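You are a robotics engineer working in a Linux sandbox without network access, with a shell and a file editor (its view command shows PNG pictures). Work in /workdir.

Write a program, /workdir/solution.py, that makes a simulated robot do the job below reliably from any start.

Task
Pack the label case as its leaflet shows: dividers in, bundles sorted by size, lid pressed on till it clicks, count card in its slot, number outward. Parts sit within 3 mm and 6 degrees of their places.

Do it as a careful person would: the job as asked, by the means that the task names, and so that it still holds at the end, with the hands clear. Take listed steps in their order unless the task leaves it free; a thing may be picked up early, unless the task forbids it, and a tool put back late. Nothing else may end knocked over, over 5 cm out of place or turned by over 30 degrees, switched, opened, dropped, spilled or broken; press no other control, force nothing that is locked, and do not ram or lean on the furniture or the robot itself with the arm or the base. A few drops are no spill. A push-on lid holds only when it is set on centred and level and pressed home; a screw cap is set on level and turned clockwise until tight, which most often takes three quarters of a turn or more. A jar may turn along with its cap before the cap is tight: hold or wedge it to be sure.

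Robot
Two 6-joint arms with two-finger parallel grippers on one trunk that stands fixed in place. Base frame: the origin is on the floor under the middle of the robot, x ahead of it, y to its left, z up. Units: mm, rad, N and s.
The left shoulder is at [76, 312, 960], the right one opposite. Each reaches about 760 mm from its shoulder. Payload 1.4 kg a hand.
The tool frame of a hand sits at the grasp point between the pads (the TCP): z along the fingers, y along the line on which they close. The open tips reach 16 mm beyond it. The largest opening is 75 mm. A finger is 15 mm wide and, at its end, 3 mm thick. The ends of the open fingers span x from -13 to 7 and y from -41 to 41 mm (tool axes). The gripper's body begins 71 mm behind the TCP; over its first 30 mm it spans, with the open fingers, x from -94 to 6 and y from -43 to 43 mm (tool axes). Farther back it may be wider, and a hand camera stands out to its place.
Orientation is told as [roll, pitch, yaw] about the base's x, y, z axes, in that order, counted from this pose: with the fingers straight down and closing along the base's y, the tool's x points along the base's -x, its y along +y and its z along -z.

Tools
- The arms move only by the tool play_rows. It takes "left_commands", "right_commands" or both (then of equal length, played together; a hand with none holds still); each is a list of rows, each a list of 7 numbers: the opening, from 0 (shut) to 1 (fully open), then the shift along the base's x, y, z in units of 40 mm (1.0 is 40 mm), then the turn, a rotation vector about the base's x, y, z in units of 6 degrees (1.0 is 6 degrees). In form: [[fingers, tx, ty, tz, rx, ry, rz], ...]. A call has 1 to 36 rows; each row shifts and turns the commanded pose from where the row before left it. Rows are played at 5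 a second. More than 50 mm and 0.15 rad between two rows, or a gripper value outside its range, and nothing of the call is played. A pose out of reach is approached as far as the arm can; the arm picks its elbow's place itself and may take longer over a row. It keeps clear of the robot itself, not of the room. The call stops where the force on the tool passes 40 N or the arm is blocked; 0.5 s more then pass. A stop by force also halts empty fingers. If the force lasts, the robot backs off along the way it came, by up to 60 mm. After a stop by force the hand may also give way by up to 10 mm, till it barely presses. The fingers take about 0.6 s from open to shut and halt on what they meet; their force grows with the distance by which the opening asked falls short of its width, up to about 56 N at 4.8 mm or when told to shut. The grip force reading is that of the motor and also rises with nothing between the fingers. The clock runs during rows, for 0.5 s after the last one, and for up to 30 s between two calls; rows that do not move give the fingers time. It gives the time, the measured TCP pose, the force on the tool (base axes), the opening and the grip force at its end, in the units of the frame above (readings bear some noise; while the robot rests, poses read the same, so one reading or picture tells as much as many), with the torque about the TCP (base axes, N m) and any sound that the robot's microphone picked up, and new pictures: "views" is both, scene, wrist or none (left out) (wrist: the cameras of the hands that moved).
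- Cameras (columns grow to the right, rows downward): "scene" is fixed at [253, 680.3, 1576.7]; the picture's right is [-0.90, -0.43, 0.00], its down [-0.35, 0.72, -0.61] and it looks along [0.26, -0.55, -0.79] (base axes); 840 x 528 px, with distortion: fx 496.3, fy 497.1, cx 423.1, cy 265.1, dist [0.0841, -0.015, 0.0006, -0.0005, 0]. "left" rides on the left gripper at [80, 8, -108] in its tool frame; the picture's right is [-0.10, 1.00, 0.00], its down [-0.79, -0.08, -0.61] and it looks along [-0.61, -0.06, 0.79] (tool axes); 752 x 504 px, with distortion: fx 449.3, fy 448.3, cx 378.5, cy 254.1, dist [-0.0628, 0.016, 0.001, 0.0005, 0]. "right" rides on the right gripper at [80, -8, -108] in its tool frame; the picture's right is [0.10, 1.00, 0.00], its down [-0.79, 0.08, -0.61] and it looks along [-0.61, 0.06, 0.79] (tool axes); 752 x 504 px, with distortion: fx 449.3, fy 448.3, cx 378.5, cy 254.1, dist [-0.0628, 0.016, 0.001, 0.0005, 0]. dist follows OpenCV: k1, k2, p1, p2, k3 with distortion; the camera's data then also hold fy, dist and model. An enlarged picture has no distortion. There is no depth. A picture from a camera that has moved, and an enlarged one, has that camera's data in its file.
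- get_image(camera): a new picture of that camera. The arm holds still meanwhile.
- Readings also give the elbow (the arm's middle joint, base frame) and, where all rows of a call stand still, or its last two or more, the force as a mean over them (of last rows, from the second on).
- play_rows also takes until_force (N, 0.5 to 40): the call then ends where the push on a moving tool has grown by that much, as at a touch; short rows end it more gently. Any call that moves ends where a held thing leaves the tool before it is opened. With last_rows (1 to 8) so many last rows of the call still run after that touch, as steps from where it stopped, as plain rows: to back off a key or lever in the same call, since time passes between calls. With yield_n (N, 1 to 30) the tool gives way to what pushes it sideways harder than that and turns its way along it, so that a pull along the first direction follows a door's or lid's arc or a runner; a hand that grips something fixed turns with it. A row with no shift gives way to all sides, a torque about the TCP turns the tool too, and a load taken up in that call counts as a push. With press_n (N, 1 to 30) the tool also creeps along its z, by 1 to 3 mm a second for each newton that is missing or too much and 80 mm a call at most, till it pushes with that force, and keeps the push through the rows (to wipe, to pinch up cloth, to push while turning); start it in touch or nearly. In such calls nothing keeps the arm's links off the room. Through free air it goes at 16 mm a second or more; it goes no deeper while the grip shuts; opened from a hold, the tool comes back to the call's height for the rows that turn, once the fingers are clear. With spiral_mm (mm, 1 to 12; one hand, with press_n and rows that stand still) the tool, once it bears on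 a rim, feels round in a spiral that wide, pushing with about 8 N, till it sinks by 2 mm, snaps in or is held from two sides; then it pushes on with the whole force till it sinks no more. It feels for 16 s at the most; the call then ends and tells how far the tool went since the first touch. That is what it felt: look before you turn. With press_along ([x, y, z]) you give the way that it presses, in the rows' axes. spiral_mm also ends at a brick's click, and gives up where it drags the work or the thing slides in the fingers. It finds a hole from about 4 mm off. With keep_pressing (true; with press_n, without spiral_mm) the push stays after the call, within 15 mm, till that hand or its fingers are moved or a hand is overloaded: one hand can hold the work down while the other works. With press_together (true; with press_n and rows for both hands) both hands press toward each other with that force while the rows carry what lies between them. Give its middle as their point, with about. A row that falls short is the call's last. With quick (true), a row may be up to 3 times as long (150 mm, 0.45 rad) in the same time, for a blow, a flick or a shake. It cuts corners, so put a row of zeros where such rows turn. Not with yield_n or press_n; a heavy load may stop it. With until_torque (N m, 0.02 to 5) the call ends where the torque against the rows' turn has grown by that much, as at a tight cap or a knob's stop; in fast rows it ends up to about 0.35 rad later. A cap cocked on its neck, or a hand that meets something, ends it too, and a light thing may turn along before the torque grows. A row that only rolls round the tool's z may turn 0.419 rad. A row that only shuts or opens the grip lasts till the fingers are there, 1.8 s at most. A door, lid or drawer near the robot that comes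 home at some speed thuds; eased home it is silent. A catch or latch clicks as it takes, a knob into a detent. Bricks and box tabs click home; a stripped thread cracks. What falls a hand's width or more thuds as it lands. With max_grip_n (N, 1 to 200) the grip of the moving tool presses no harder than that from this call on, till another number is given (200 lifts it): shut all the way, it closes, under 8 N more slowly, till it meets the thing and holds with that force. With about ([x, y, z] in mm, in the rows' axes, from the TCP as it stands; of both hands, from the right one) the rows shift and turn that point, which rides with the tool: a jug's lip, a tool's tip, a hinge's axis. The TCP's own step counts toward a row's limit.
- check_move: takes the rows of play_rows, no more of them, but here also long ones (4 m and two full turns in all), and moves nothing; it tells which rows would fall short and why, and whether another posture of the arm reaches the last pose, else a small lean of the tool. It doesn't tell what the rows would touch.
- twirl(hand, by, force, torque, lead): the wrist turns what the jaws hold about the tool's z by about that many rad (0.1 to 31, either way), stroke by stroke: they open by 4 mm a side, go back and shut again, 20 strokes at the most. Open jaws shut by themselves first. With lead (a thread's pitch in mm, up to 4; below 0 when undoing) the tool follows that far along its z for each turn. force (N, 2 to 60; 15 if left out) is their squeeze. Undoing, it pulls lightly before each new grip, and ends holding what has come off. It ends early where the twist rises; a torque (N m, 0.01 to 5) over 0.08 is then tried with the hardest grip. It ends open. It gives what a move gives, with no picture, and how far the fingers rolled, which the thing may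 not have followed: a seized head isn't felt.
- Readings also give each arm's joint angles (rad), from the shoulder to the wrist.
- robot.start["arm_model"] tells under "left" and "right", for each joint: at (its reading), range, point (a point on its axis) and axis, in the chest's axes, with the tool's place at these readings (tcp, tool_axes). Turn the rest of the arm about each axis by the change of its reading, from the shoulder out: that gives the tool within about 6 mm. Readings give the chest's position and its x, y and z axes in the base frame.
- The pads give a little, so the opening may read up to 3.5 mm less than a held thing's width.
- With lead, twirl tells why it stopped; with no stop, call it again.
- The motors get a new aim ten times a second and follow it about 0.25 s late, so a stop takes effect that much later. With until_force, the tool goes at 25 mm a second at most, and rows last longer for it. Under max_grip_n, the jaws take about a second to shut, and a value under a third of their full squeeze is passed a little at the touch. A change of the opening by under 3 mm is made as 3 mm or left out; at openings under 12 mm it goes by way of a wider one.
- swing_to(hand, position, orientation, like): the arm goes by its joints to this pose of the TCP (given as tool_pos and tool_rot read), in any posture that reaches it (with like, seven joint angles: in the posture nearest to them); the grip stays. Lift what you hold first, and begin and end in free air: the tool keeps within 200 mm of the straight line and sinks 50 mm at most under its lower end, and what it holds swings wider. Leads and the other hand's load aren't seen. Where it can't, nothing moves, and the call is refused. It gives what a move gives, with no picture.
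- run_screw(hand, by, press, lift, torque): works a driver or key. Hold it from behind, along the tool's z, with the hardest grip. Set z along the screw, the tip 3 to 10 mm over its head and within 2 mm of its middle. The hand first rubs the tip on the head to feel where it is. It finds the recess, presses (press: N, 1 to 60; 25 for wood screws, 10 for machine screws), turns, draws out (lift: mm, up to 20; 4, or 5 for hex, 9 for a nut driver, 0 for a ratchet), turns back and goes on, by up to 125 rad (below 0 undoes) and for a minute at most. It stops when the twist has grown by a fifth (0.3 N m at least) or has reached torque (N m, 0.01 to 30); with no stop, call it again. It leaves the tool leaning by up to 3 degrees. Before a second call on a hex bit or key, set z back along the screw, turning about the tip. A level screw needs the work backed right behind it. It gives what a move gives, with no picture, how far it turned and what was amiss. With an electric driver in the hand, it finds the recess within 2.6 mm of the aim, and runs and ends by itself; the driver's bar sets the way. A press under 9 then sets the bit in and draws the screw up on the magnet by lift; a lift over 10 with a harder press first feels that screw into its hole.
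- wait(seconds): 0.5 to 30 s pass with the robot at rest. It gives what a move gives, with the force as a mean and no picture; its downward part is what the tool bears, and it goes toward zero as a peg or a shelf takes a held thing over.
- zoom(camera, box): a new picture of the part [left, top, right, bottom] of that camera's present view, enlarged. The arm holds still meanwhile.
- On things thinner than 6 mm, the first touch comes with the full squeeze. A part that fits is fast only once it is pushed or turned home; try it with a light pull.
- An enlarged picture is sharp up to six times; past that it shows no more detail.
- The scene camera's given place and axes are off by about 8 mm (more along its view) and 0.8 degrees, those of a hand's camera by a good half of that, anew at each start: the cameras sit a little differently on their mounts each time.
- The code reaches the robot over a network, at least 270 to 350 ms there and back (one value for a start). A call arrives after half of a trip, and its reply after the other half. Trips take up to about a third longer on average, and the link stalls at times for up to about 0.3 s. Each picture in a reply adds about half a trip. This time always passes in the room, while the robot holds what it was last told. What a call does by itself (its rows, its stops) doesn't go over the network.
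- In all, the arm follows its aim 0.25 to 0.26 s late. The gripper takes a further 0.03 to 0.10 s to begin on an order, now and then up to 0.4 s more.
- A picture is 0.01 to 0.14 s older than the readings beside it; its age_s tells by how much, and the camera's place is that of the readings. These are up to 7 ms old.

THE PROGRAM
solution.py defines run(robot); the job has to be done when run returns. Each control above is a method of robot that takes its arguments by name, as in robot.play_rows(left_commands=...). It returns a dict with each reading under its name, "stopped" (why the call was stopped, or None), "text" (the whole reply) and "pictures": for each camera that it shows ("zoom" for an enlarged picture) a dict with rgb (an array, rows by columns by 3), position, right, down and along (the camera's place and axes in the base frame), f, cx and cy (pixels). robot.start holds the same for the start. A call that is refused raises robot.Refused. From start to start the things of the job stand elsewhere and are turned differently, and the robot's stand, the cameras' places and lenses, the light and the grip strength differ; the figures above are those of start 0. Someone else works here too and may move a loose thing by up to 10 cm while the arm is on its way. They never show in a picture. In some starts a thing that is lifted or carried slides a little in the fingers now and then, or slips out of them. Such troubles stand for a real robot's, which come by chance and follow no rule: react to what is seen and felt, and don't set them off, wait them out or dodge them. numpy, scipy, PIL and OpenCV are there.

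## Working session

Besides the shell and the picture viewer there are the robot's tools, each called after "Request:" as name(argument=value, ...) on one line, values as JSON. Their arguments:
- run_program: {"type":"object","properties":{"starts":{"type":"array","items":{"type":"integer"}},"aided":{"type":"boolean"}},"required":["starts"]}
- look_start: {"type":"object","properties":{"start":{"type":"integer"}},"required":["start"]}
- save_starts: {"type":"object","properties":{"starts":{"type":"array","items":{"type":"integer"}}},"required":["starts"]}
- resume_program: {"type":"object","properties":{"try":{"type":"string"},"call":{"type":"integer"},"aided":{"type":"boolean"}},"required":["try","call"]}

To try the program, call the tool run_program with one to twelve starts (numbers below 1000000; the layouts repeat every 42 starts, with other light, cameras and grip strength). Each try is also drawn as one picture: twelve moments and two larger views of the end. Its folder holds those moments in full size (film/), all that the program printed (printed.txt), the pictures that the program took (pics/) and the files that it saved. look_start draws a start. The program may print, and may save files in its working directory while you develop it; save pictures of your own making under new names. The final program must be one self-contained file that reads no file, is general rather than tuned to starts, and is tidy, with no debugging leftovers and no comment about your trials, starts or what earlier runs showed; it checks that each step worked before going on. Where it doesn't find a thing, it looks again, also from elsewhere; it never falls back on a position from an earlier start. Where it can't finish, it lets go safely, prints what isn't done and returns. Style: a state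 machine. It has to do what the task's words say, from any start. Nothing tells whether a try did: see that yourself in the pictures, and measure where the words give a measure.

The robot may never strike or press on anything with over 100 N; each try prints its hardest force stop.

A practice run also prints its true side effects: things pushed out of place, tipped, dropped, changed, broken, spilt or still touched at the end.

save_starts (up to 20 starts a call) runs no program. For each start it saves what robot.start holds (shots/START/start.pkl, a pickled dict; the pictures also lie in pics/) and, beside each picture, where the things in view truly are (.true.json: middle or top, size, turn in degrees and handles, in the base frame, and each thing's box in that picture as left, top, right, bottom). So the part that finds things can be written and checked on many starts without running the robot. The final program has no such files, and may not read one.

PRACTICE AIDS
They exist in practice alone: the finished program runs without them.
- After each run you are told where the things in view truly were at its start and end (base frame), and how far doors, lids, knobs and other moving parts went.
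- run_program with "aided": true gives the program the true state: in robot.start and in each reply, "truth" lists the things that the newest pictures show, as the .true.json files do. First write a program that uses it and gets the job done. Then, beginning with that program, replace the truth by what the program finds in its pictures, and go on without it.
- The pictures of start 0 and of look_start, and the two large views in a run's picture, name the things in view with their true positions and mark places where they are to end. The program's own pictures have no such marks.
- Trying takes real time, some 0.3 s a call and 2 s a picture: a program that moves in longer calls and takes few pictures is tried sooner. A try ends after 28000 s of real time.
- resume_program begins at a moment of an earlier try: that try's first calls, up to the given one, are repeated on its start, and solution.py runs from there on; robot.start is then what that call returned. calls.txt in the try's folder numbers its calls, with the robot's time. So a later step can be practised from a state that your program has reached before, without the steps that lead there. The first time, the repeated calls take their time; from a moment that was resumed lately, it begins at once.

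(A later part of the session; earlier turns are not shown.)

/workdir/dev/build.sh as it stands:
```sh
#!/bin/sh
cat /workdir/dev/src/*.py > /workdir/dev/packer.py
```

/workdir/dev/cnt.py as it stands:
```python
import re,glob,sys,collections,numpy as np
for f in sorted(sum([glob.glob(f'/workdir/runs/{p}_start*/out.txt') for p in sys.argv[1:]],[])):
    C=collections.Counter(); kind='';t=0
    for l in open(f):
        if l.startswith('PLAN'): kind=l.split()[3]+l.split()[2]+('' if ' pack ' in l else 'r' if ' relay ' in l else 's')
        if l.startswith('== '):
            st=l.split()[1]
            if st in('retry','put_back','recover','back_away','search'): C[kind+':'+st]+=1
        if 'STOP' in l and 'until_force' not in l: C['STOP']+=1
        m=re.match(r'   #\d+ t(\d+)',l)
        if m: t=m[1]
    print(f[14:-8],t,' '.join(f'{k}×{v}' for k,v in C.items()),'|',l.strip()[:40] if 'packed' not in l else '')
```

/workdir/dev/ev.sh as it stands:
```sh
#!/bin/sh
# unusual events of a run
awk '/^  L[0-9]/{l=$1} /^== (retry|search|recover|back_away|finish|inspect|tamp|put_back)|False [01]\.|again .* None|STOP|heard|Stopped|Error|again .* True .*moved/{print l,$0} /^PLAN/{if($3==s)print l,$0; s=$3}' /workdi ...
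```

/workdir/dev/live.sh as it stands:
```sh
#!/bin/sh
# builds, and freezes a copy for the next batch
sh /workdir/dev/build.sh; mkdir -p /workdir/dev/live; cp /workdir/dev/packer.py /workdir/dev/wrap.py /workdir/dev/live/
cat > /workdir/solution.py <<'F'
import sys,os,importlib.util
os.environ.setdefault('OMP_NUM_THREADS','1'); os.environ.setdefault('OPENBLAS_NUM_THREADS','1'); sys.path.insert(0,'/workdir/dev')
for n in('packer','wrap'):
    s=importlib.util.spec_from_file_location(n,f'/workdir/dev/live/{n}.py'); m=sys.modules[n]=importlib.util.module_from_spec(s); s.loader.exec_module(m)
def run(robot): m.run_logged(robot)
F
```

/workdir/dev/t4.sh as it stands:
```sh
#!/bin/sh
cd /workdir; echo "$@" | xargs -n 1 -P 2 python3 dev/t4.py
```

```bash
cd /workdir/dev; time sh t4.sh $(seq 0 41) 2>&1 | sort -n | cut -c1-230
```

```text
0 535,0: [lid L18 -157,-30,0] [case L30 -45,30,0] d=L30s6t4 d=L24s16 x2=L21 x2=R39L21 x3=L24 x3=L36 x3=R39s6 x4=R33 x4=R36 x4=R27 x4=R26t14R24 l=L33 [turn L33 -120,60,0] c=L21 [home L48 0,0,0] 20s
1 435,50: d=L18 d=L9 x2=L9 x2=L42 x3=L12 x3=L15 x3=R0L18 x4=L24 x4=R21 x4=R18 x4=R15 l=L18 c=L27 13s
2 535,-100: [lid R6 -142,-30,0] [case L45 -48,60,0] d=L27s6R39 d=L27s16 x2=L27 x2=R48 x3=L33 x3=R33 x3=R10R30 x4=R24 x4=R21 x4=R21 x4=R33s6 l=R30 [turn R30 -90,30,-20] c=L30t4 [home R33 0,0,0] 14s
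3 535,50: [case L27 -30,10,0] d=L33s6 d=L24s16 x2=L24 x2=L45s6 x3=L27 x3=L42 x3=R48 x4=L36 x4=R39 x4=R33 x4=R30 l=L30 [turn L33 -120,60,0] c=L9 [home L39 0,0,0] 6s
4 435,50: d=L21 d=L9 x2=L9 x2=L27 x3=L12 x3=L15 x3=R33 x4=L24 x4=R21 x4=R18 x4=L39 l=L18 c=L27 3s
5 585,100: [lid L18 -163,-30,0] [case L36 -57,20,0] d=L30s16 d=L42eL24s16 x2=L24 x2=L48 x3=L27 x3=L27 x3=R36t14L48 x4=L33 x4=L36 x4=L42 x4=R42 l=L30 [turn L30 -120,60,0] c=L15s6 [home L45 0,0,0] 14s
6 485,50: d=L30 d=L21s6 x2=L18 x2=L24s6 x3=L30 x3=R48 x3=L0L27 x4=L33 x4=R33 x4=R27 x4=R24 l=L27 [turn L30 -90,60,0] c=L6 [home L30 0,0,0] 13s
7 435,-50: d=L30t4 d=L21 x2=R0L18 x2=L56t14L15 x3=L24 x3=R21 x3=R18 x4=R12 x4=R12 x4=R9 x4=R21R6 l=R18 [turn R18 -90,60,0] c=L15 [home R18 0,0,0] 39s
8 535,50: [case L27 -30,10,0] d=L33s6 d=L24s16 x2=L24 x2=R6L21 x3=L27 x3=L27 x3=R48 x4=L36 x4=R39 x4=R33 x4=R48 l=L33 [turn L33 -120,60,0] c=L9 [home L39 0,0,0] 13s
9 435,50: d=L18 d=L9 x2=L9 x2=L18 x3=L12 x3=L24 x3=R33 x4=L24 x4=R18 x4=R15 x4=R18s11 l=L18 c=L27 3s
10 435,-50: d=L30t4 d=L21 x2=R33 x2=L24s6 x3=R24 x3=R24 x3=R15 x4=R12 x4=R12 x4=R9 x4=R6s6 l=R18 [turn R18 -90,60,0] c=L15 [home R18 0,0,0] 6s
11 485,0: d=L36 d=L24s6 x2=L24 x2=R0R46t14L21 x3=L27 x3=R39 x3=R36 x4=R30 x4=R27 x4=R24 x4=R30s6 l=L36 [turn L36 -120,60,0] c=L9 [home L36 0,0,0] 17s
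12 585,50: [lid L18 -166,-30,0] [case L39 -72,30,0] d=L33s16 d=L42eL24s16 x2=L24 x2=L36 x3=L27 x3=L20L26t14L27 x3=R33L30 x4=L36 x4=L39 x4=R36 x4=R33 l=L30 [turn L33 -120,30,-20] c=L0s6 [home L51 0,0,0] 46s
13 435,0: d=L27 d=L15 x2=R42s6 x2=R0L9 x3=L18 x3=L21 x3=R24 x4=R18 x4=R15 x4=R12 x4=R9 l=R24 [turn R24 -60,60,0] c=L12 [home R24 0,0,0] 12s
14 385,50: d=L9 d=L0 x2=L3 x2=L39 x3=L0 x3=L6 x3=R21 x4=L12 x4=R12 x4=R9 x4=R3 l=L6 c=L15 4s
15 485,50: d=L30 d=L21s6 x2=L18 x2=L42 x3=L21 x3=L24 x3=R42 x4=L33 x4=R33 x4=R27 x4=R39s6 l=L27 [turn L30 -90,60,0] c=L6 [home L30 0,0,0] 5s
16 435,-100: [case L18 -21,20,0] d=R39s6 d=L21 x2=L18 x2=R27 x3=R18 x3=R12 x3=R21 x4=R6 x4=R3 x4=R3 x4=R0 l=R9 c=R33 4s
17 435,50: d=L18 d=L9 x2=L9 x2=R0s6R46t14L6 x3=L12 x3=R39 x3=R21L18 x4=L24 x4=R21 x4=R18 x4=R15 l=L18 c=L27 25s
18 385,50: d=L9 d=L0 x2=L24 x2=L56t14L0 x3=L0 x3=L3 x3=R21 x4=R15 x4=R12 x4=L0R6 x4=R33R3 l=L6 c=L15 32s
19 485,-100: [lid R0 -163,-30,0] [case L30 -54,40,0] d=L30t4 d=L27s6 x2=L18 x2=R36 x3=R24 x3=R18 x3=R33s6 x4=R12 x4=R9 x4=R6 x4=R9 l=R15 [turn R18 -60,60,-20] c=L27 [home R24 0,0,0] 6s
20 485,100: d=L24 d=L18s6 x2=L18 x2=R0L15 x3=L18 x3=L21 x3=L48 x4=L27 x4=L30 x4=L33 x4=R30 l=L24 c=L24t4 11s
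21 485,100: d=L24 d=L18s6 x2=L18 x2=L15 x3=L18 x3=L21 x3=L36 x4=L27 x4=L30 x4=R36 x4=L56t14R30 l=L24 c=L24t4 10s
22 385,50: d=L9 d=L0 x2=L3 x2=L36s6 x3=L0 x3=L3 x3=R21 x4=R15 x4=R12 x4=R18 x4=L6R3 l=L6 c=L15 13s
23 435,50: d=L18 d=L9 x2=L9 x2=R24L12 x3=L12 x3=L15 x3=R33 x4=L24 x4=R21 x4=R18 x4=R15 l=L18 c=L27 12s
24 385,0: d=L18 d=L3 x2=L0 x2=R21t29L0 x3=L21 x3=R18 x3=L6L15 x4=R9 x4=R3 x4=R24 x4=R33R0 l=L15 c=L24 28s
25 535,-50: [lid R12 -145,-30,0] [case L33 -51,60,0] d=L30s6t4 d=L24s16 x2=L21 x2=R46t14L21 x3=L24 x3=R42 x3=R36 x4=R30 x4=R27 x4=R24 x4=R21 l=L33 [turn L33 -90,30,-20] c=L27 [home R39 0,-0,0] 12s
26 435,0: d=L27 d=L15 x2=L12 x2=R48 x3=L18 x3=L21 x3=R24 x4=R18 x4=R15 x4=R12 x4=R12s6 l=L24 [turn L24 -60,60,0] c=L12 [home L24 0,0,0] 6s
27 385,50: d=L9 d=L0 x2=L3 x2=L3s6 x3=L0 x3=R27 x3=L27L6 x4=R15 x4=R12 x4=R6 x4=L0R3 l=L6 c=L15 18s
28 485,50: d=L30 d=L21s6 x2=L18 x2=R0L18 x3=L21 x3=L24s6 x3=R18L27 x4=L33 x4=R33 x4=R27 x4=R33 l=L27 [turn L30 -90,60,0] c=L6 [home L30 0,0,0] 19s
29 385,0: d=L18 d=L3 x2=L0 x2=R15L0 x3=L6 x3=R18 x3=R9R15 x4=R9 x4=R12 x4=R0 x4=R30R0 l=L15 c=L24 27s
30 535,-100: [lid R6 -157,0,0] [case L45 -63,60,0] d=L27s6R36 d=L27s16 x2=L24 x2=R48 x3=L30 x3=R30 x3=R33s6 x4=R21 x4=R18 x4=R18 x4=R15 l=R27 [turn R27 -90,30,-20] c=L30t4 [home R33 0,-0,0] 7s
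31 485,50: d=L30 d=L21s6 x2=L18 x2=L33s6 x3=L21 x3=L24s6 x3=R42 x4=L33 x4=R33 x4=R27 x4=L9R24 l=L27 [turn L30 -90,60,0] c=L6 [home L30 0,0,0] 12s
32 535,-100: [lid R9 -163,-20,0] [case L39 -69,60,0] d=L27s6R36 d=L27s16 x2=L24 x2=R48 x3=R33 x3=R30 x3=R24 x4=R21 x4=R18 x4=R15 x4=R15 l=R27 [turn R27 -90,30,-20] c=L30t4 [home R33 0,-0,0] 7s
33 535,0: [lid L18 -163,-40,0] [case L30 -45,30,0] d=L30s6t4 d=L24s16 x2=L21 x2=R36L21 x3=L24 x3=R45 x3=R42 x4=R33 x4=R30 x4=R27 x4=R30 l=L33 [turn L33 -120,60,0] c=L21 [home L48 0,0,0] 12s
34 535,100: d=L36s6 d=L27s16 x2=L27 x2=L27 x3=L30 x3=L0L30 x3=R33L33 x4=L39 x4=L42 x4=L45 x4=R42 l=L33 [turn L33 -90,60,0] c=L9 [home L33 0,0,0] 24s
35 535,-100: [lid R6 -154,0,0] [case L39 -57,60,0] d=L27s6R39 d=L27s16 x2=L27 x2=R48 x3=L30 x3=R30 x3=R0R27 x4=R24 x4=R21 x4=R18 x4=L20R18 l=R27 [turn R30 -90,30,-20] c=L30t4 [home R33 0,-0,0] 20s
36 485,-100: [lid R0 -151,-10,0] [case L30 -54,40,0] d=L30t4 d=L27s6 x2=L18 x2=R36 x3=R24 x3=R18 x3=R15 x4=R12 x4=R9 x4=R6 x4=R6s6 l=R15 [turn R18 -60,60,-20] c=L27 [home R24 0,0,0] 8s
37 535,0: [lid L18 -163,-20,0] [case L30 -45,30,0] d=L30s6t4 d=L24s16 x2=L21 x2=R36L21 x3=L24 x3=R45 x3=R42 x4=R33 x4=R30 x4=R27 x4=R24 l=L33 [turn L33 -120,60,0] c=L21 [home L48 0,0,0] 13s
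38 485,100: d=L24 d=L18s6 x2=L18 x2=L15s6 x3=L18 x3=L21 x3=R21L24 x4=L27 x4=L30 x4=R36 x4=L9R30 l=L24 c=L24t4 18s
39 535,50: [case L27 -30,10,0] d=L33s6 d=L24s16 x2=L24 x2=L48 x3=L27 x3=L27 x3=R6L30 x4=L36 x4=R39 x4=R33 x4=R30 l=L33 [turn L33 -120,60,0] c=L9 [home L39 0,0,0] 13s
40 535,50: [case L27 -30,10,0] d=L33s6 d=L24s16 x2=L24 x2=L39 x3=L27 x3=L27 x3=R48 x4=L36 x4=R39 x4=R33 x4=R30 l=L33 [turn L33 -120,60,0] c=L9 [home L39 0,0,0] 6s
41 435,-50: d=L30t4 d=L21 x2=L18 x2=R39 x3=R24 x3=R21 x3=L24R18 x4=R12 x4=R12 x4=R9 x4=R6 l=R18 [turn R18 -90,60,0] c=L15 [home R18 0,0,0] 14s
real	5m13.940s
user	9m7.438s
sys	0m59.276s
```

```bash
cd /workdir/dev; sh live.sh; python -c "
for s in (299,306,324,296,300,303,301,313,304,312,325,318): print(s,s%42,end='; ')"
```

```text
299 5; 306 12; 324 30; 296 2; 300 6; 303 9; 301 7; 313 19; 304 10; 312 18; 325 31; 318 24; 
```

Request:
run_program(starts=[299,306,324,296,300,303,301,313,304,312,325,318], aided=true)

```text
start 299: the program ran to its end; ended at 819 s after 524 calls; force stops 0; side effects: none; picture: runs/030_start299/film.png
truly, at the start (base frame, mm): divider middle [700.0, 345.0, 753.0], turned 0.0 degrees; divider middle [645.0, 345.0, 753.0], turned 0.0 degrees; xxl label bundle middle [446.0, 384.0, 752.0], turned -52.0 degrees; xxxl label bundle middle [442.0, 262.0, 752.0], turned 94.0 degrees; xl label bundle middle [458.0, 205.0, 752.0], turned -85.0 degrees; xxxl label bundle middle [444.0, 142.0, 752.0], turned -177.0 degrees; xxxl label bundle middle [452.0, -5.0, 752.0], turned -83.0 degrees; xxl label bundle middle [428.0, -92.0, 752.0], turned 102.0 degrees; xl label bundle middle [480.0, -206.0, 752.0], turned -122.0 degrees; xxxl label bundle middle [510.0, -119.0, 752.0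], turned 120.0 degrees; xxl label bundle middle [643.0, -141.0, 752.0], turned 92.0 degrees; count card middle [590.0, 345.0, 760.0], turned -90.0 degrees; case lid middle [550.0, 100.0, 764.0], turned -90.0 degrees; small square tray middle [520.0, -390.0, 741.0], turned -90.0 degrees; spare label bundle middle [485.0, -278.0, 742.0], turned -84.0 degrees; thread reel middle [565.0, -280.0, 757.0], turned 90.0 degrees
truly, at the end (base frame, mm): divider middle [668.0, 185.0, 757.0], turned -89.0 degrees; divider middle [671.0, 88.0, 757.0], turned -89.0 degrees; xxl label bundle middle [669.0, 137.0, 756.0], turned -89.0 degrees; xxxl label bundle middle [670.0, 68.0, 756.0], turned 91.0 degrees; xl label bundle middle [668.0, 204.0, 756.0], turned -89.0 degrees; xxxl label bundle middle [670.0, 40.0, 756.0], turned -89.0 degrees; xxxl label bundle middle [671.0, 12.0, 756.0], turned -89.0 degrees; xxl label bundle middle [670.0, 165.0, 756.0], turned 91.0 degrees; xl label bundle middle [667.0, 233.0, 756.0], turned -89.0 degrees; xxxl label bundle middle [672.0, -17.0, 756.0], turned 91.0 degrees; xxl label bundle middle [670.0, 108.0, 756.0], turned 91.0 degrees; count card middle [621.0, -9.0, 764.0], turned -89.0 degrees; case lid middle [670.0, 108.0, 773.0], turned -89.0 degrees; small square tray middle [520.0, -390.0, 741.0], turned -90.0 degrees; spare label bundle middle [485.0, -278.0, 742.0], turned -84.0 degrees; thread reel middle [565.0, -280.0, 757.0], turned 90.0 degrees
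The case is packed. [1, 3, 1, 1, 1, 1, 2, 1, 1, 1, 1, 1, 1]

start 306: the program ran to its end; ended at 1104 s after 747 calls; force stops 0; side effects: none; picture: runs/030_start306/film.png
truly, at the start (base frame, mm): divider middle [700.0, 295.0, 753.0], turned 0.0 degrees; divider middle [645.0, 295.0, 753.0], turned 0.0 degrees; xxl label bundle middle [438.0, 330.0, 752.0], turned -44.0 degrees; xxxl label bundle middle [482.0, 222.0, 752.0], turned -77.0 degrees; xl label bundle middle [422.0, 157.0, 752.0], turned 127.0 degrees; xxxl label bundle middle [452.0, 85.0, 752.0], turned -95.0 degrees; xxxl label bundle middle [414.0, -54.0, 751.0], turned -68.0 degrees; xxl label bundle middle [395.0, -106.0, 744.0], turned -26.0 degrees; xl label bundle middle [434.0, -182.0, 752.0], turned -118.0 degrees; xxxl label bundle middle [536.0, -208.0, 752.0], turned 2.0 degrees; xxl label bundle middle [626.0, -183.0, 752.0], turned 146.0 degrees; count card middle [590.0, 295.0, 760.0], turned -90.0 degrees; case lid middle [558.0, 97.0, 764.0], turned 92.0 degrees; spare label bundle middle [485.0, -328.0, 742.0], turned -84.0 degrees; l label bundle middle [458.0, 15.0, 752.0], turned -94.0 degrees; small square tray middle [520.0, -440.0, 741.0], turned -90.0 degrees
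truly, at the end (base frame, mm): divider middle [670.0, 129.0, 757.0], turned -90.0 degrees; divider middle [671.0, 32.0, 757.0], turned -90.0 degrees; xxl label bundle middle [670.0, 109.0, 756.0], turned -90.0 degrees; xxxl label bundle middle [671.0, 12.0, 756.0], turned -90.0 degrees; xl label bundle middle [671.0, 149.0, 756.0], turned 90.0 degrees; xxxl label bundle middle [671.0, -16.0, 756.0], turned -89.0 degrees; xxxl label bundle middle [671.0, -74.0, 756.0], turned -90.0 degrees; xxl label bundle middle [671.0, 52.0, 756.0], turned -90.0 degrees; xl label bundle middle [671.0, 177.0, 756.0], turned -90.0 degrees; xxxl label bundle middle [671.0, -44.0, 756.0], turned 91.0 degrees; xxl label bundle middle [670.0, 80.0, 756.0], turned 90.0 degrees; count card middle [619.0, -64.0, 764.0], turned -90.0 degrees; case lid middle [670.0, 52.0, 773.0], turned 90.0 degrees; small square tray middle [520.0, -440.0, 741.0], turned -90.0 degrees; spare label bundle middle [485.0, -328.0, 742.0], turned -84.0 degrees; thread reel middle [565.0, -330.0, 757.0], turned 90.0 degrees
The case is packed. [1, 2, 1, 1, 1, 3, 3, 1, 1, 1, 1, 1, 1]

start 324: the program ran to its end; ended at 838 s after 492 calls; force stops 0; side effects: none; picture: runs/030_start324/film.png
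truly, at the start (base frame, mm): divider middle [650.0, 145.0, 753.0], turned 0.0 degrees; divider middle [595.0, 145.0, 753.0], turned 0.0 degrees; xxl label bundle middle [473.0, 155.0, 752.0], turned -31.0 degrees; xxxl label bundle middle [377.0, 73.0, 752.0], turned 143.0 degrees; xl label bundle middle [408.0, 5.0, 752.0], turned -85.0 degrees; xxxl label bundle middle [359.0, -51.0, 749.0], turned 118.0 degrees; xxxl label bundle middle [413.0, -212.0, 752.0], turned -53.0 degrees; xxl label bundle middle [455.0, -288.0, 752.0], turned 162.0 degrees; xl label bundle middle [451.0, -397.0, 752.0], turned 178.0 degrees; xxxl label bundle middle [528.0, -305.0, 752.0], turned 92.0 degrees; xxl label bundle middle [626.0, -364.0, 752.0], turned 156.0 degrees; count card middle [540.0, 145.0, 760.0], turned -90.0 degrees; case lid middle [500.0, -100.0, 764.0], turned -90.0 degrees; l label bundle middle [408.0, -135.0, 752.0], turned -94.0 degrees; green work board middle [535.0, -100.0, 740.0], turned -90.0 degrees; spare label bundle middle [435.0, -478.0, 742.0], turned -84.0 degrees
truly, at the end (base frame, mm): divider middle [579.0, 36.0, 757.0], turned 91.0 degrees; divider middle [581.0, -62.0, 757.0], turned 91.0 degrees; xxl label bundle middle [580.0, 16.0, 756.0], turned -89.0 degrees; xxxl label bundle middle [580.0, -81.0, 756.0], turned 91.0 degrees; xl label bundle middle [578.0, 54.0, 756.0], turned -89.0 degrees; xxxl label bundle middle [583.0, -165.0, 756.0], turned 91.0 degrees; xxxl label bundle middle [582.0, -109.0, 756.0], turned -89.0 degrees; xxl label bundle middle [579.0, -12.0, 756.0], turned 91.0 degrees; xl label bundle middle [578.0, 83.0, 756.0], turned -89.0 degrees; xxxl label bundle middle [581.0, -137.0, 756.0], turned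 91.0 degrees; xxl label bundle middle [581.0, -41.0, 756.0], turned 91.0 degrees; count card middle [540.0, 145.0, 760.0], turned -90.0 degrees; case lid middle [477.0, -81.0, 764.0], turned -89.0 degrees; spare label bundle middle [435.0, -478.0, 742.0], turned -84.0 degrees; small square tray middle [470.0, -590.0, 741.0], turned -90.0 degrees; thread reel middle [515.0, -480.0, 757.0], turned 90.0 degrees
Not done: lid, card, putting the case back [2, 1, 1, 1, 1, 1, 1, 1, 1, 1, 1, 15, 0]

start 296: the program ran to its end; ended at 821 s after 510 calls; force stops 0; side effects: none; picture: runs/030_start296/film.png
truly, at the start (base frame, mm): divider middle [650.0, 145.0, 753.0], turned 0.0 degrees; divider middle [595.0, 145.0, 753.0], turned 0.0 degrees; xxl label bundle middle [374.0, 145.0, 752.0], turned -111.0 degrees; xxxl label bundle middle [475.0, 106.0, 752.0], turned 75.0 degrees; xl label bundle middle [376.0, 11.0, 752.0], turned 166.0 degrees; xxxl label bundle middle [423.0, -71.0, 752.0], turned -119.0 degrees; xxxl label bundle middle [371.0, -205.0, 752.0], turned 7.0 degrees; xxl label bundle middle [435.0, -262.0, 752.0], turned -168.0 degrees; xl label bundle middle [381.0, -408.0, 752.0], turned -102.0 degrees; xxxl label bundle middle [493.0, -312.0, 752.0], turned -142.0 degrees; xxl label bundle middle [560.0, -304.0, 752.0], turned 26.0 degrees; count card middle [540.0, 145.0, 760.0], turned -90.0 degrees; case lid middle [500.0, -100.0, 764.0], turned -90.0 degrees; spare label bundle middle [435.0, -478.0, 742.0], turned -84.0 degrees; small square tray middle [470.0, -590.0, 741.0], turned -90.0 degrees; thread reel middle [515.0, -480.0, 757.0], turned 90.0 degrees
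truly, at the end (base frame, mm): divider middle [626.0, -21.0, 757.0], turned 90.0 degrees; divider middle [626.0, -117.0, 757.0], turned 91.0 degrees; xxl label bundle middle [625.0, -40.0, 756.0], turned -90.0 degrees; xxxl label bundle middle [626.0, -223.0, 756.0], turned 90.0 degrees; xl label bundle middle [624.0, -2.0, 756.0], turned -90.0 degrees; xxxl label bundle middle [626.0, -194.0, 756.0], turned -90.0 degrees; xxxl label bundle middle [626.0, -137.0, 756.0], turned -90.0 degrees; xxl label bundle middle [626.0, -98.0, 756.0], turned 91.0 degrees; xl label bundle middle [626.0, 27.0, 756.0], turned -90.0 degrees; xxxl label bundle middle [627.0, -165.0, 756.0], turned -90.0 degrees; xxl label bundle middle [625.0, -69.0, 756.0], turned 91.0 degrees; count card middle [578.0, -214.0, 764.0], turned -90.0 degrees; case lid middle [626.0, -97.0, 773.0], turned -90.0 degrees; spare label bundle middle [435.0, -478.0, 742.0], turned -84.0 degrees; small square tray middle [470.0, -590.0, 741.0], turned -90.0 degrees; thread reel middle [515.0, -480.0, 757.0], turned 90.0 degrees
The case is packed. [2, 1, 1, 1, 1, 1, 2, 1, 1, 1, 1, 1, 1]

start 300: the program ran to its end; ended at 777 s after 500 calls; force stops 0; side effects: none; picture: runs/030_start300/film.png
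truly, at the start (base frame, mm): divider middle [600.0, 295.0, 753.0], turned 0.0 degrees; divider middle [545.0, 295.0, 753.0], turned 0.0 degrees; xxl label bundle middle [434.0, 363.0, 752.0], turned -148.0 degrees; xxxl label bundle middle [352.0, 225.0, 752.0], turned -83.0 degrees; xl label bundle middle [304.0, 168.0, 748.0], turned 30.0 degrees; xxxl label bundle middle [375.0, 90.0, 752.0], turned -129.0 degrees; xxxl label bundle middle [332.0, -47.0, 752.0], turned 57.0 degrees; xxl label bundle middle [419.0, -139.0, 752.0], turned -95.0 degrees; xl label bundle middle [321.0, -194.0, 752.0], turned 145.0 degrees; xxxl label bundle middle [487.0, -192.0, 752.0], turned 174.0 degrees; xxl label bundle middle [556.0, -206.0, 752.0], turned -144.0 degrees; count card middle [490.0, 295.0, 760.0], turned -90.0 degrees; case lid middle [450.0, 50.0, 764.0], turned -90.0 degrees; l label bundle middle [358.0, 15.0, 752.0], turned -94.0 degrees; green work board middle [485.0, 50.0, 740.0], turned -90.0 degrees; spare label bundle middle [385.0, -328.0, 742.0], turned -84.0 degrees
truly, at the end (base frame, mm): divider middle [577.0, 127.0, 757.0], turned -91.0 degrees; divider middle [575.0, 31.0, 757.0], turned 89.0 degrees; xxl label bundle middle [575.0, 79.0, 756.0], turned 89.0 degrees; xxxl label bundle middle [575.0, 11.0, 756.0], turned -91.0 degrees; xl label bundle middle [577.0, 175.0, 756.0], turned 89.0 degrees; xxxl label bundle middle [573.0, -45.0, 756.0], turned 89.0 degrees; xxxl label bundle middle [574.0, -17.0, 756.0], turned 89.0 degrees; xxl label bundle middle [576.0, 107.0, 756.0], turned -91.0 degrees; xl label bundle middle [578.0, 146.0, 756.0], turned -91.0 degrees; xxxl label bundle middle [573.0, -74.0, 756.0], turned 90.0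 degrees; xxl label bundle middle [575.0, 50.0, 756.0], turned -90.0 degrees; count card middle [523.0, -65.0, 764.0], turned -91.0 degrees; case lid middle [575.0, 51.0, 773.0], turned -91.0 degrees; small square tray middle [420.0, -440.0, 741.0], turned -90.0 degrees; spare label bundle middle [385.0, -328.0, 742.0], turned -84.0 degrees; thread reel middle [465.0, -330.0, 757.0], turned 90.0 degrees
The case is packed. [2, 1, 1, 2, 1, 2, 1, 1, 1, 1, 1, 2, 1]

start 303: the program ran to its end; ended at 668 s after 405 calls; force stops 0; side effects: none; picture: runs/030_start303/film.png
truly, at the start (base frame, mm): divider middle [550.0, 295.0, 753.0], turned 0.0 degrees; divider middle [495.0, 295.0, 753.0], turned 0.0 degrees; xxl label bundle middle [352.0, 343.0, 752.0], turned -140.0 degrees; xxxl label bundle middle [302.0, 225.0, 752.0], turned -83.0 degrees; xl label bundle middle [318.0, 160.0, 752.0], turned 120.0 degrees; xxxl label bundle middle [302.0, 85.0, 752.0], turned -95.0 degrees; xxxl label bundle middle [293.0, -59.0, 752.0], turned 91.0 degrees; xxl label bundle middle [259.0, -124.0, 749.0], turned -93.0 degrees; xl label bundle middle [282.0, -194.0, 752.0], turned -166.0 degrees; xxxl label bundle middle [391.0, -158.0, 752.0], turned -131.0 degrees; xxl label bundle middle [472.0, -217.0, 752.0], turned -62.0 degrees; count card middle [440.0, 295.0, 760.0], turned -90.0 degrees; case lid middle [404.0, 105.0, 764.0], turned 97.0 degrees; l label bundle middle [308.0, 15.0, 752.0], turned -94.0 degrees; green work board middle [435.0, 50.0, 740.0], turned -90.0 degrees; label case middle [513.0, 50.0, 748.0], turned -90.0 degrees
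truly, at the end (base frame, mm): divider middle [527.0, 126.0, 757.0], turned -90.0 degrees; divider middle [527.0, 29.0, 757.0], turned -90.0 degrees; xxl label bundle middle [527.0, 105.0, 756.0], turned -90.0 degrees; xxxl label bundle middle [527.0, -75.0, 756.0], turned -90.0 degrees; xl label bundle middle [527.0, 146.0, 756.0], turned 90.0 degrees; xxxl label bundle middle [528.0, -19.0, 756.0], turned -90.0 degrees; xxxl label bundle middle [527.0, -47.0, 756.0], turned 90.0 degrees; xxl label bundle middle [529.0, 49.0, 756.0], turned 91.0 degrees; xl label bundle middle [527.0, 174.0, 756.0], turned -90.0 degrees; xxxl label bundle middle [529.0, 10.0, 756.0], turned -90.0 degrees; xxl label bundle middle [527.0, 77.0, 756.0], turned -90.0 degrees; count card middle [476.0, -67.0, 764.0], turned -90.0 degrees; case lid middle [528.0, 49.0, 773.0], turned 90.0 degrees; small square tray middle [370.0, -440.0, 741.0], turned -90.0 degrees; spare label bundle middle [335.0, -328.0, 742.0], turned -84.0 degrees; thread reel middle [415.0, -330.0, 757.0], turned 90.0 degrees
The case is packed. [1, 1, 1, 1, 1, 1, 1, 1, 1, 1, 2, 1, 1]

start 301: the program ran to its end; ended at 800 s after 487 calls; force stops 0; side effects: none; picture: runs/030_start301/film.png
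truly, at the start (base frame, mm): divider middle [550.0, 195.0, 753.0], turned 0.0 degrees; divider middle [495.0, 195.0, 753.0], turned 0.0 degrees; xxl label bundle middle [349.0, 203.0, 752.0], turned -112.0 degrees; xxxl label bundle middle [273.0, 114.0, 752.0], turned 161.0 degrees; xl label bundle middle [244.0, 19.0, 744.0], turned 27.0 degrees; xxxl label bundle middle [327.0, -6.0, 752.0], turned -67.0 degrees; xxxl label bundle middle [256.0, -130.0, 748.0], turned 94.0 degrees; xxl label bundle middle [313.0, -253.0, 752.0], turned -111.0 degrees; xl label bundle middle [293.0, -319.0, 752.0], turned 99.0 degrees; xxxl label bundle middle [405.0, -285.0, 752.0], turned -85.0 degrees; xxl label bundle middle [503.0, -278.0, 752.0], turned 80.0 degrees; count card middle [440.0, 195.0, 760.0], turned -90.0 degrees; case lid middle [400.0, -50.0, 764.0], turned -90.0 degrees; thread reel middle [415.0, -430.0, 757.0], turned 90.0 degrees; l label bundle middle [308.0, -85.0, 752.0], turned -94.0 degrees; spare label bundle middle [335.0, -428.0, 742.0], turned -84.0 degrees
truly, at the end (base frame, mm): divider middle [527.0, 27.0, 757.0], turned -90.0 degrees; divider middle [527.0, -70.0, 757.0], turned -90.0 degrees; xxl label bundle middle [526.0, 8.0, 756.0], turned -90.0 degrees; xxxl label bundle middle [526.0, -90.0, 756.0], turned 90.0 degrees; xl label bundle middle [526.0, 76.0, 756.0], turned -90.0 degrees; xxxl label bundle middle [526.0, -146.0, 756.0], turned -90.0 degrees; xxxl label bundle middle [528.0, -176.0, 756.0], turned 90.0 degrees; xxl label bundle middle [527.0, -49.0, 756.0], turned -90.0 degrees; xl label bundle middle [527.0, 46.0, 756.0], turned -90.0 degrees; xxxl label bundle middle [527.0, -118.0, 756.0], turned -90.0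 degrees; count card middle [477.0, -167.0, 764.0], turned -90.0 degrees; case lid middle [527.0, -50.0, 773.0], turned -90.0 degrees; small square tray middle [370.0, -540.0, 741.0], turned -90.0 degrees; spare label bundle middle [335.0, -428.0, 742.0], turned -84.0 degrees; thread reel middle [415.0, -430.0, 757.0], turned 90.0 degrees; square mast middle [547.0, 610.0, 840.0], turned -90.0 degrees
The case is packed. [1, 1, 2, 4, 1, 1, 1, 1, 1, 1, 2, 1, 1]

start 313: the program ran to its end; ended at 681 s after 439 calls; force stops 0; side effects: none; picture: runs/030_start313/film.png
truly, at the start (base frame, mm): divider middle [600.0, 145.0, 753.0], turned 0.0 degrees; divider middle [545.0, 145.0, 753.0], turned 0.0 degrees; xxl label bundle middle [404.0, 163.0, 752.0], turned -157.0 degrees; xxxl label bundle middle [369.0, 64.0, 752.0], turned 46.0 degrees; xl label bundle middle [312.0, -4.0, 750.0], turned 135.0 degrees; xxxl label bundle middle [352.0, -65.0, 752.0], turned -95.0 degrees; xxxl label bundle middle [359.0, -225.0, 752.0], turned 61.0 degrees; xxl label bundle middle [340.0, -286.0, 752.0], turned -49.0 degrees; xl label bundle middle [427.0, -403.0, 752.0], turned 18.0 degrees; xxxl label bundle middle [444.0, -331.0, 752.0], turned -174.0 degrees; xxl label bundle middle [581.0, -334.0, 752.0], turned 109.0 degrees; count card middle [490.0, 145.0, 760.0], turned -90.0 degrees; case lid middle [450.0, -100.0, 764.0], turned -90.0 degrees; l label bundle middle [358.0, -135.0, 752.0], turned -94.0 degrees; green work board middle [485.0, -100.0, 740.0], turned -90.0 degrees; label case middle [563.0, -100.0, 748.0], turned -90.0 degrees
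truly, at the end (base frame, mm): divider middle [569.0, -20.0, 757.0], turned 91.0 degrees; divider middle [570.0, -117.0, 757.0], turned 91.0 degrees; xxl label bundle middle [570.0, -97.0, 756.0], turned 91.0 degrees; xxxl label bundle middle [571.0, -136.0, 756.0], turned 91.0 degrees; xl label bundle middle [569.0, -1.0, 756.0], turned -89.0 degrees; xxxl label bundle middle [570.0, -194.0, 756.0], turned -89.0 degrees; xxxl label bundle middle [572.0, -222.0, 756.0], turned 91.0 degrees; xxl label bundle middle [568.0, -40.0, 756.0], turned -89.0 degrees; xl label bundle middle [568.0, 28.0, 756.0], turned 91.0 degrees; xxxl label bundle middle [570.0, -164.0, 756.0], turned -89.0 degrees; xxl label bundle middle [570.0, -69.0, 756.0], turned 91.0 degrees; count card middle [520.0, -214.0, 764.0], turned -89.0 degrees; case lid middle [570.0, -97.0, 773.0], turned -89.0 degrees; spare label bundle middle [385.0, -478.0, 742.0], turned -84.0 degrees; small square tray middle [420.0, -590.0, 741.0], turned -90.0 degrees; thread reel middle [465.0, -480.0, 757.0], turned 90.0 degrees
The case is packed. [2, 1, 1, 1, 1, 1, 1, 1, 1, 1, 1, 1, 1]

start 304: the program ran to its end; ended at 624 s after 402 calls; force stops 0; side effects: none; picture: runs/030_start304/film.png
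truly, at the start (base frame, mm): divider middle [550.0, 195.0, 753.0], turned 0.0 degrees; divider middle [495.0, 195.0, 753.0], turned 0.0 degrees; xxl label bundle middle [293.0, 218.0, 752.0], turned 129.0 degrees; xxxl label bundle middle [360.0, 139.0, 752.0], turned -125.0 degrees; xl label bundle middle [259.0, 33.0, 749.0], turned -84.0 degrees; xxxl label bundle middle [302.0, -15.0, 752.0], turned -95.0 degrees; xxxl label bundle middle [322.0, -142.0, 752.0], turned -158.0 degrees; xxl label bundle middle [297.0, -263.0, 752.0], turned -106.0 degrees; xl label bundle middle [306.0, -320.0, 752.0], turned -9.0 degrees; xxxl label bundle middle [405.0, -285.0, 752.0], turned -85.0 degrees; xxl label bundle middle [494.0, -316.0, 752.0], turned 78.0 degrees; count card middle [440.0, 195.0, 760.0], turned -90.0 degrees; case lid middle [400.0, -50.0, 764.0], turned -90.0 degrees; l label bundle middle [308.0, -85.0, 752.0], turned -94.0 degrees; green work board middle [435.0, -50.0, 740.0], turned -90.0 degrees; spare label bundle middle [335.0, -428.0, 742.0], turned -84.0 degrees
truly, at the end (base frame, mm): divider middle [527.0, 27.0, 757.0], turned 90.0 degrees; divider middle [528.0, -70.0, 757.0], turned 90.0 degrees; xxl label bundle middle [528.0, 7.0, 756.0], turned 90.0 degrees; xxxl label bundle middle [527.0, -175.0, 756.0], turned 90.0 degrees; xl label bundle middle [527.0, 75.0, 756.0], turned 90.0 degrees; xxxl label bundle middle [527.0, -146.0, 756.0], turned -90.0 degrees; xxxl label bundle middle [528.0, -90.0, 756.0], turned 90.0 degrees; xxl label bundle middle [528.0, -49.0, 756.0], turned -90.0 degrees; xl label bundle middle [528.0, 46.0, 756.0], turned 90.0 degrees; xxxl label bundle middle [527.0, -118.0, 756.0], turned -90.0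 degrees; xxl label bundle middle [527.0, -21.0, 756.0], turned 90.0 degrees; count card middle [477.0, -167.0, 764.0], turned -90.0 degrees; case lid middle [528.0, -50.0, 773.0], turned -90.0 degrees; small square tray middle [370.0, -540.0, 741.0], turned -90.0 degrees; spare label bundle middle [335.0, -428.0, 742.0], turned -84.0 degrees; thread reel middle [415.0, -430.0, 757.0], turned 90.0 degrees
The case is packed. [1, 1, 1, 1, 1, 1, 1, 1, 1, 1, 1, 1, 1]

start 312: the program ran to its end; ended at 897 s after 490 calls; force stops 0; side effects: none; picture: runs/030_start312/film.png
truly, at the start (base frame, mm): divider middle [500.0, 295.0, 753.0], turned 0.0 degrees; divider middle [445.0, 295.0, 753.0], turned 0.0 degrees; xxl label bundle middle [306.0, 316.0, 752.0], turned 132.0 degrees; xxxl label bundle middle [278.0, 247.0, 752.0], turned 67.0 degrees; xl label bundle middle [198.0, 174.0, 744.0], turned -6.0 degrees; xxxl label bundle middle [252.0, 85.0, 752.0], turned -95.0 degrees; xxxl label bundle middle [215.0, -44.0, 751.0], turned 98.0 degrees; xxl label bundle middle [230.0, -100.0, 752.0], turned 91.0 degrees; xl label bundle middle [280.0, -196.0, 752.0], turned 151.0 degrees; xxxl label bundle middle [348.0, -193.0, 752.0], turned 111.0 degrees; xxl label bundle middle [426.0, -189.0, 752.0], turned -150.0 degrees; count card middle [390.0, 295.0, 760.0], turned -90.0 degrees; case lid middle [350.0, 50.0, 764.0], turned -90.0 degrees; l label bundle middle [258.0, 15.0, 752.0], turned -94.0 degrees; green work board middle [385.0, 50.0, 740.0], turned -90.0 degrees; label case middle [463.0, 50.0, 748.0], turned -90.0 degrees
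truly, at the end (base frame, mm): divider middle [477.0, 127.0, 757.0], turned -90.0 degrees; divider middle [478.0, 30.0, 757.0], turned -90.0 degrees; xxl label bundle middle [478.0, 107.0, 756.0], turned 90.0 degrees; xxxl label bundle middle [478.0, -47.0, 756.0], turned 90.0 degrees; xl label bundle middle [477.0, 175.0, 756.0], turned -90.0 degrees; xxxl label bundle middle [478.0, -18.0, 756.0], turned 90.0 degrees; xxxl label bundle middle [477.0, -76.0, 756.0], turned 90.0 degrees; xxl label bundle middle [477.0, 78.0, 756.0], turned 90.0 degrees; xl label bundle middle [477.0, 147.0, 756.0], turned -90.0 degrees; xxxl label bundle middle [476.0, 10.0, 756.0], turned 90.0 degrees; xxl label bundle middle [477.0, 49.0, 756.0], turned -90.0 degrees; count card middle [427.0, -66.0, 764.0], turned -90.0 degrees; case lid middle [477.0, 50.0, 773.0], turned -90.0 degrees; small square tray middle [320.0, -440.0, 741.0], turned -90.0 degrees; thread reel middle [365.0, -330.0, 757.0], turned 90.0 degrees; spare label bundle middle [285.0, -328.0, 742.0], turned -84.0 degrees
The case is packed. [1, 1, 1, 6, 1, 1, 1, 1, 1, 2, 2, 1, 1]

start 325: the program ran to its end; ended at 697 s after 432 calls; force stops 0; side effects: none; picture: runs/030_start325/film.png
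truly, at the start (base frame, mm): divider middle [600.0, 295.0, 753.0], turned 0.0 degrees; divider middle [545.0, 295.0, 753.0], turned 0.0 degrees; xxl label bundle middle [421.0, 366.0, 752.0], turned -115.0 degrees; xxxl label bundle middle [420.0, 274.0, 752.0], turned -31.0 degrees; xl label bundle middle [323.0, 142.0, 752.0], turned 158.0 degrees; xxxl label bundle middle [307.0, 82.0, 748.0], turned -83.0 degrees; xxxl label bundle middle [352.0, -55.0, 752.0], turned -83.0 degrees; xxl label bundle middle [370.0, -125.0, 752.0], turned 116.0 degrees; xl label bundle middle [323.0, -211.0, 752.0], turned 142.0 degrees; xxxl label bundle middle [464.0, -145.0, 752.0], turned 156.0 degrees; xxl label bundle middle [525.0, -167.0, 752.0], turned -2.0 degrees; count card middle [490.0, 295.0, 760.0], turned -90.0 degrees; case lid middle [450.0, 50.0, 764.0], turned -90.0 degrees; l label bundle middle [358.0, 15.0, 752.0], turned -94.0 degrees; square mast middle [597.0, 710.0, 840.0], turned -90.0 degrees; green work board middle [485.0, 50.0, 740.0], turned -90.0 degrees
truly, at the end (base frame, mm): divider middle [578.0, 126.0, 757.0], turned -90.0 degrees; divider middle [577.0, 30.0, 757.0], turned -90.0 degrees; xxl label bundle middle [577.0, 107.0, 756.0], turned -90.0 degrees; xxxl label bundle middle [577.0, 10.0, 756.0], turned -90.0 degrees; xl label bundle middle [578.0, 146.0, 756.0], turned 90.0 degrees; xxxl label bundle middle [575.0, -76.0, 756.0], turned 90.0 degrees; xxxl label bundle middle [576.0, -47.0, 756.0], turned -90.0 degrees; xxl label bundle middle [578.0, 78.0, 756.0], turned 90.0 degrees; xl label bundle middle [578.0, 175.0, 756.0], turned -90.0 degrees; xxxl label bundle middle [576.0, -19.0, 756.0], turned 90.0 degrees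; xxl label bundle middle [576.0, 50.0, 756.0], turned -90.0 degrees; count card middle [526.0, -66.0, 764.0], turned -90.0 degrees; case lid middle [577.0, 50.0, 773.0], turned -90.0 degrees; small square tray middle [420.0, -440.0, 741.0], turned -90.0 degrees; spare label bundle middle [385.0, -328.0, 742.0], turned -84.0 degrees; thread reel middle [465.0, -330.0, 757.0], turned 90.0 degrees
The case is packed. [1, 1, 1, 1, 1, 2, 1, 1, 1, 1, 2, 1, 1]

start 318: the program ran to its end; ended at 870 s after 508 calls; force stops 0; side effects: none; picture: runs/030_start318/film.png
truly, at the start (base frame, mm): divider middle [500.0, 245.0, 753.0], turned 0.0 degrees; divider middle [445.0, 245.0, 753.0], turned 0.0 degrees; xxl label bundle middle [250.0, 278.0, 752.0], turned 94.0 degrees; xxxl label bundle middle [222.0, 127.0, 752.0], turned 24.0 degrees; xl label bundle middle [288.0, 97.0, 752.0], turned 168.0 degrees; xxxl label bundle middle [213.0, 24.0, 750.0], turned 94.0 degrees; xxxl label bundle middle [252.0, -105.0, 752.0], turned -83.0 degrees; xxl label bundle middle [291.0, -195.0, 752.0], turned 6.0 degrees; xl label bundle middle [201.0, -260.0, 746.0], turned -11.0 degrees; xxxl label bundle middle [385.0, -251.0, 752.0], turned -65.0 degrees; xxl label bundle middle [462.0, -281.0, 752.0], turned -64.0 degrees; count card middle [390.0, 245.0, 760.0], turned -90.0 degrees; case lid middle [350.0, 0.0, 764.0], turned -90.0 degrees; l label bundle middle [258.0, -35.0, 752.0], turned -94.0 degrees; green work board middle [385.0, 0.0, 740.0], turned -90.0 degrees; label case middle [463.0, 0.0, 748.0], turned -90.0 degrees
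truly, at the end (base frame, mm): divider middle [477.0, 76.0, 757.0], turned -90.0 degrees; divider middle [477.0, -20.0, 757.0], turned 90.0 degrees; xxl label bundle middle [477.0, 0.0, 756.0], turned 90.0 degrees; xxxl label bundle middle [477.0, -98.0, 756.0], turned -90.0 degrees; xl label bundle middle [477.0, 97.0, 756.0], turned -90.0 degrees; xxxl label bundle middle [478.0, -126.0, 756.0], turned 90.0 degrees; xxxl label bundle middle [477.0, -68.0, 756.0], turned -90.0 degrees; xxl label bundle middle [478.0, 57.0, 756.0], turned 90.0 degrees; xxxl label bundle middle [477.0, -40.0, 756.0], turned -90.0 degrees; xxl label bundle middle [477.0, 28.0, 756.0], turned -90.0 degrees; count card middle [427.0, -116.0, 764.0], turned -90.0 degrees; case lid middle [477.0, 0.0, 773.0], turned -90.0 degrees; small square tray middle [320.0, -490.0, 741.0], turned -90.0 degrees; spare label bundle middle [285.0, -378.0, 742.0], turned -84.0 degrees; thread reel middle [365.0, -380.0, 757.0], turned 90.0 degrees; square mast middle [497.0, 660.0, 840.0], turned -90.0 degrees
The case is packed. [1, 1, 1, 2, 1, 1, 2, 1, 1, 3, 2, 1, 3]
```

```bash
cd /workdir/dev; python cnt.py 030; sh ev.sh 030_start324 130 | head -40; grep -n "lid" ../runs/030_start324/out.txt | sed -E 's/ +/ /g' | cut -c1-170 | head -20
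```

```text
030_start296 821 :search×6 | 
030_start299 818 :search×6 | 
030_start300 776 :search×7 xxl5:retry×1 xxl5:put_back×1 lid11:search×1 | 
030_start301 799 :search×6 | 
030_start303 667 :search×6 STOP×2 xxxl10:recover×1 xxxl10:search×2 lid11:retry×1 | 
030_start304 623 :search×7 lid11:retry×1 | 
030_start306 1104 :search×6 xxl5:search×1 lid11:retry×7 card12:retry×4 | 
030_start312 896 :search×6 xl2:search×1 | 
030_start313 681 :search×6 | 
030_start318 869 :search×7 xl3r:search×1 xxxl9:back_away×3 STOP×1 xxxl9:search×4 | 
030_start324 838 :search×6 xxl6:retry×1 lid11:back_away×9 lid11:search×3 | Not done: lid, card, putting the case ba
030_start325 696 :search×6 xxl5:search×1 | 
L7 == search #18 
L7 PLAN step 0 lid at [-128 0 12] right w 56 gap 7 slide cost -29 grip [0 -3 0] skew 0
L9 PLAN step 0 case at [-1 -0 0] left w 3 gap 7 slide cost 7 grip [0 -39 0] skew 0
L11 PLAN step 0 divider at [-33 245 13] left w 2 gap 7 relay cost 8 grip [0 -27 180] skew 6
L20 PLAN step 0 divider at [-49 134 17] right w 2 gap 7 pack cost 2 grip [0 -36 180] skew 0
L75 == retry #263 
L125 == inspect #407 
L127 #413 t655 r n4 g70 d [-0 0 -22] w 69 0  {'until_force': 15} STOP  4 (right hand): the force on the tool changed by as much as
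L127 == back_away #413 
L128 PLAN step 11 lid at [-150 -15 12] right w 56 gap 7 pack cost 2 grip [0 -42 0] skew 0
L129 #420 t669 r n4 g70 d [-0 0 -22] w 69 0  {'until_force': 15} STOP  4 (right hand): the force on the tool changed by as much as
L129 == back_away #420 
L130 PLAN step 11 lid at [-150 -13 12] right w 56 gap 7 pack cost 3 grip [0 -27 0] skew 0
L131 #427 t683 r n4 g70 d [0 0 -22 ] w 69 0  {'until_force': 15} STOP  4 (right hand): the force on the tool changed by as much as
L131 == back_away #427 
L132 PLAN step 11 lid at [-151 -13 12] left w 56 gap 7 pack cost 4 grip [0 -42 0] skew 0
L133 == back_away #439 
L134 PLAN step 11 lid at [-150 -14 12] right w 56 gap 7 pack cost 5 grip [0 -27 0] skew 0
L135 #447 t729 r n4 g70 d [-0 -0 -21] w 69 0  {'until_force': 15} STOP  4 (right hand): the force on the tool changed by as much a
L135 == back_away #447 
L136 PLAN step 11 lid at [-150 -12 12] right w 56 gap 7 pack cost 6 grip [0 -42 0] skew 0
L137 #454 t743 r n4 g70 d [-0 0 -21] w 69 0  {'until_force': 15} STOP  4 (right hand): the force on the tool changed by as much as
L137 == back_away #454 
L138 PLAN step 11 lid at [-150 -8 12] right w 56 gap 7 pack cost 7 grip [0 -27 0] skew 0
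L139 #461 t757 r n4 g70 d [0 0 -22] w 69 0  {'until_force': 15} STOP  4 (right hand): the force on the tool changed by as much as 
L139 == back_away #461 
L140 PLAN step 11 lid at [-151 -6 12] left w 56 gap 7 pack cost 8 grip [0 -45 0] skew 0
L141 #470 t780 l n2 g70 d [0 -1 -11] w 69 0  {'until_force': 15} STOP  2 (left hand): the force on the tool changed by as much as 
L141 == back_away #470 
L144 == search #478 
L145 == search #480 
L146 again cloth False 0.00/45 at [-54 49 25] [57 3 91] moved [0 0 0] [0 0 0] 
L146 == search #482 
L146 PLAN step 11 lid at [-150 -2 12] right w 56 gap 7 pack cost 9 grip [0 -27 0] skew 0
L147 #486 t822 r n4 g70 d [-0 0 -22] w 69 0  {'until_force': 15} STOP  4 (right hand): the force on the tool changed by as much as
L147 == back_away #486 
L148 PLAN step 11 lid at [-151 2 12] right w 56 gap 7 pack cost 10 grip [0 -42 0] skew 0
L149 Stopped: too many tries at the lid
L149 == finish #491 
8: new lid [-127.44 -0.29 12.19] [-0. 0. -0.] False ERR [ 0.2 -0.3 0.2]
64:PLAN step 0 lid at [-128. 0. 12.] right w 56.0 gap 7.0 slide cost -29.26 grip [ 0. -3. 0.] skew 0 target [-154. -10. 12.] [ 0. 0. -0.]
69: again lid True 0.78/435 at [-127.03 0.22 12.02] [-0. 1. -0.] moved [ 0.77 -0.18 -0.18] [-0.3 0.9 -0.3] ERR [0.6 0.2 0. ]
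74:== slide #24 real 134 cpu 25
90:PLAN step 0 case at [-1. -0. 0.] left w 3.25 gap 7.0 slide cost 7.27 grip [ 0. -39. 0.] skew 0 target [-51. 60. 0.] [0. 0. 0.]
99:== slide #39 real 204 cpu 29
127: L13 #57 tool [-53.86 134.33 68.26] lag -0.7 case [-46.61 57.46] 1.10 b0.64/300 c0.98/503 h0.85/65 h0.92/64 off [-0.01 0.71 30.76] [0.61 0.1 0.23] slide [-0.57 0.14 0
130: L14 #59 tool [-54.58 134.72 54.14] lag -0.8 case [-46.75 57.61] 1.07 b0.65/291 c0.99/552 h0.75/65 h0.80/65 off [-0.63 1.07 16.66] [ 0.4 -0.13 0.06] slide [-0.58 0.18
132: L15 #61 tool [-54.06 132.88 53.79] lag -0.5 case [-46.76 57.6 ] 1.07 b0.67/276 c0.99/557 h0.69/65 h0.73/64 off [-0.08 -1. 16.34] [-0.25 -0.14 0.08] slide [-0.62 0.14
134: L16 #63 tool [-54.07 132.9 53.74] lag -0.5 case [-46.77 57.6 ] 1.06 b0.68/276 c0.99/557 h0.72/65 h0.78/64 off [-0.05 -0.98 16.33] [-0.28 -0.13 0.08] slide [-0.67 0.1
136: L17 #65 tool [-54.08 132.9 53.73] lag -0.6 case [-46.78 57.61] 1.06 b0.67/276 c0.99/557 h0.69/64 h0.75/64 off [-0.09 -1.03 16.3 ] [-0.36 -0.13 0.12] slide [-0.64 0.1
138: L18 #67 tool [-54.41 133.12 53.49] lag -0.4 case [-46.79 57.57] 1.07 b0.67/285 c0.99/556 h0.69/65 h0.77/65 off [-0.55 -0.67 16.03] [0.01 0.28 0.08] slide [-0.65 0.13
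145: L19 #74 tool [-54.48 133.98 37.48] lag -0.3 case [-46.91 57.59] 1.07 b0.67/294 c0.97/592 h0.76/37 h0.92/37 off [-0.43 0.33 0.12] [ 0.39 0.1 -0.16] slide [-0.81 0.2 0
168: L22 #88 tool [-49.91 38.51 72.7 ] lag 1.4 case [-46.55 57.81] 1.15 b0.90/99 c0.98/516 h0.78/63 h0.89/65 off [ 2.38 0.64 34.21] [-0.29 0.04 -0.84] slide [ 0.84 -0.34 
171: L23 #90 tool [-53.01 37.36 56.86] lag 0.9 case [-46.41 57.82] 1.16 b0.84/99 c0.98/616 h0.88/65 h0.86/65 off [-1.07 -0.34 18.18] [-0.37 0.08 -0.23] slide [ 1.1 -0.23 
178: L24 #97 tool [-52.1 37.45 39.58] lag 0.2 case [-46.27 58. ] 1.20 b0.81/85 c0.90/707 h0.79/33 h0.83/35 off [-0.03 -0.2 1.09] [ 0.09 -0.27 -0.15] slide [ 0.89 -0.15 1.
204: L27 #114 tool [-54.33 135.34 68.87] lag -2.3 case [-46.8 57.48] 1.06 b0.55/349 c0.98/481 h0.69/74 h0.78/76 off [-2.1 1.44 28.12] [0.76 0.42 0.43] slide [ 1.84 -0.07 
207: L28 #116 tool [-53.49 134.63 56.33] lag -1.2 case [-46.92 57.57] 1.05 b0.54/343 c0.98/534 h0.72/74 h0.71/77 off [-0.9 0.5 15.67] [ 0.25 -0.01 0.44] slide [ 1.74 -0.0
214: L29 #123 tool [-52.94 134.08 40.82] lag 1.1 case [-46.96 57.57] 1.06 b0.58/341 c0.97/543 h0.83/48 h0.86/51 off [-0.15 -0.02 0.2 ] [ 0.31 -0.34 0.05] slide [1.73 0.09
237: L32 #137 tool [-53.74 157.27 71.49] lag 1.0 case [-46.73 57.31] 1.19 b0.56/369 c0.98/356 h0.86/135 h0.90/134 off [-0.02 3.36 33.78] [ 0.08 -0.22 1.05] slide [-0.12 -
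```

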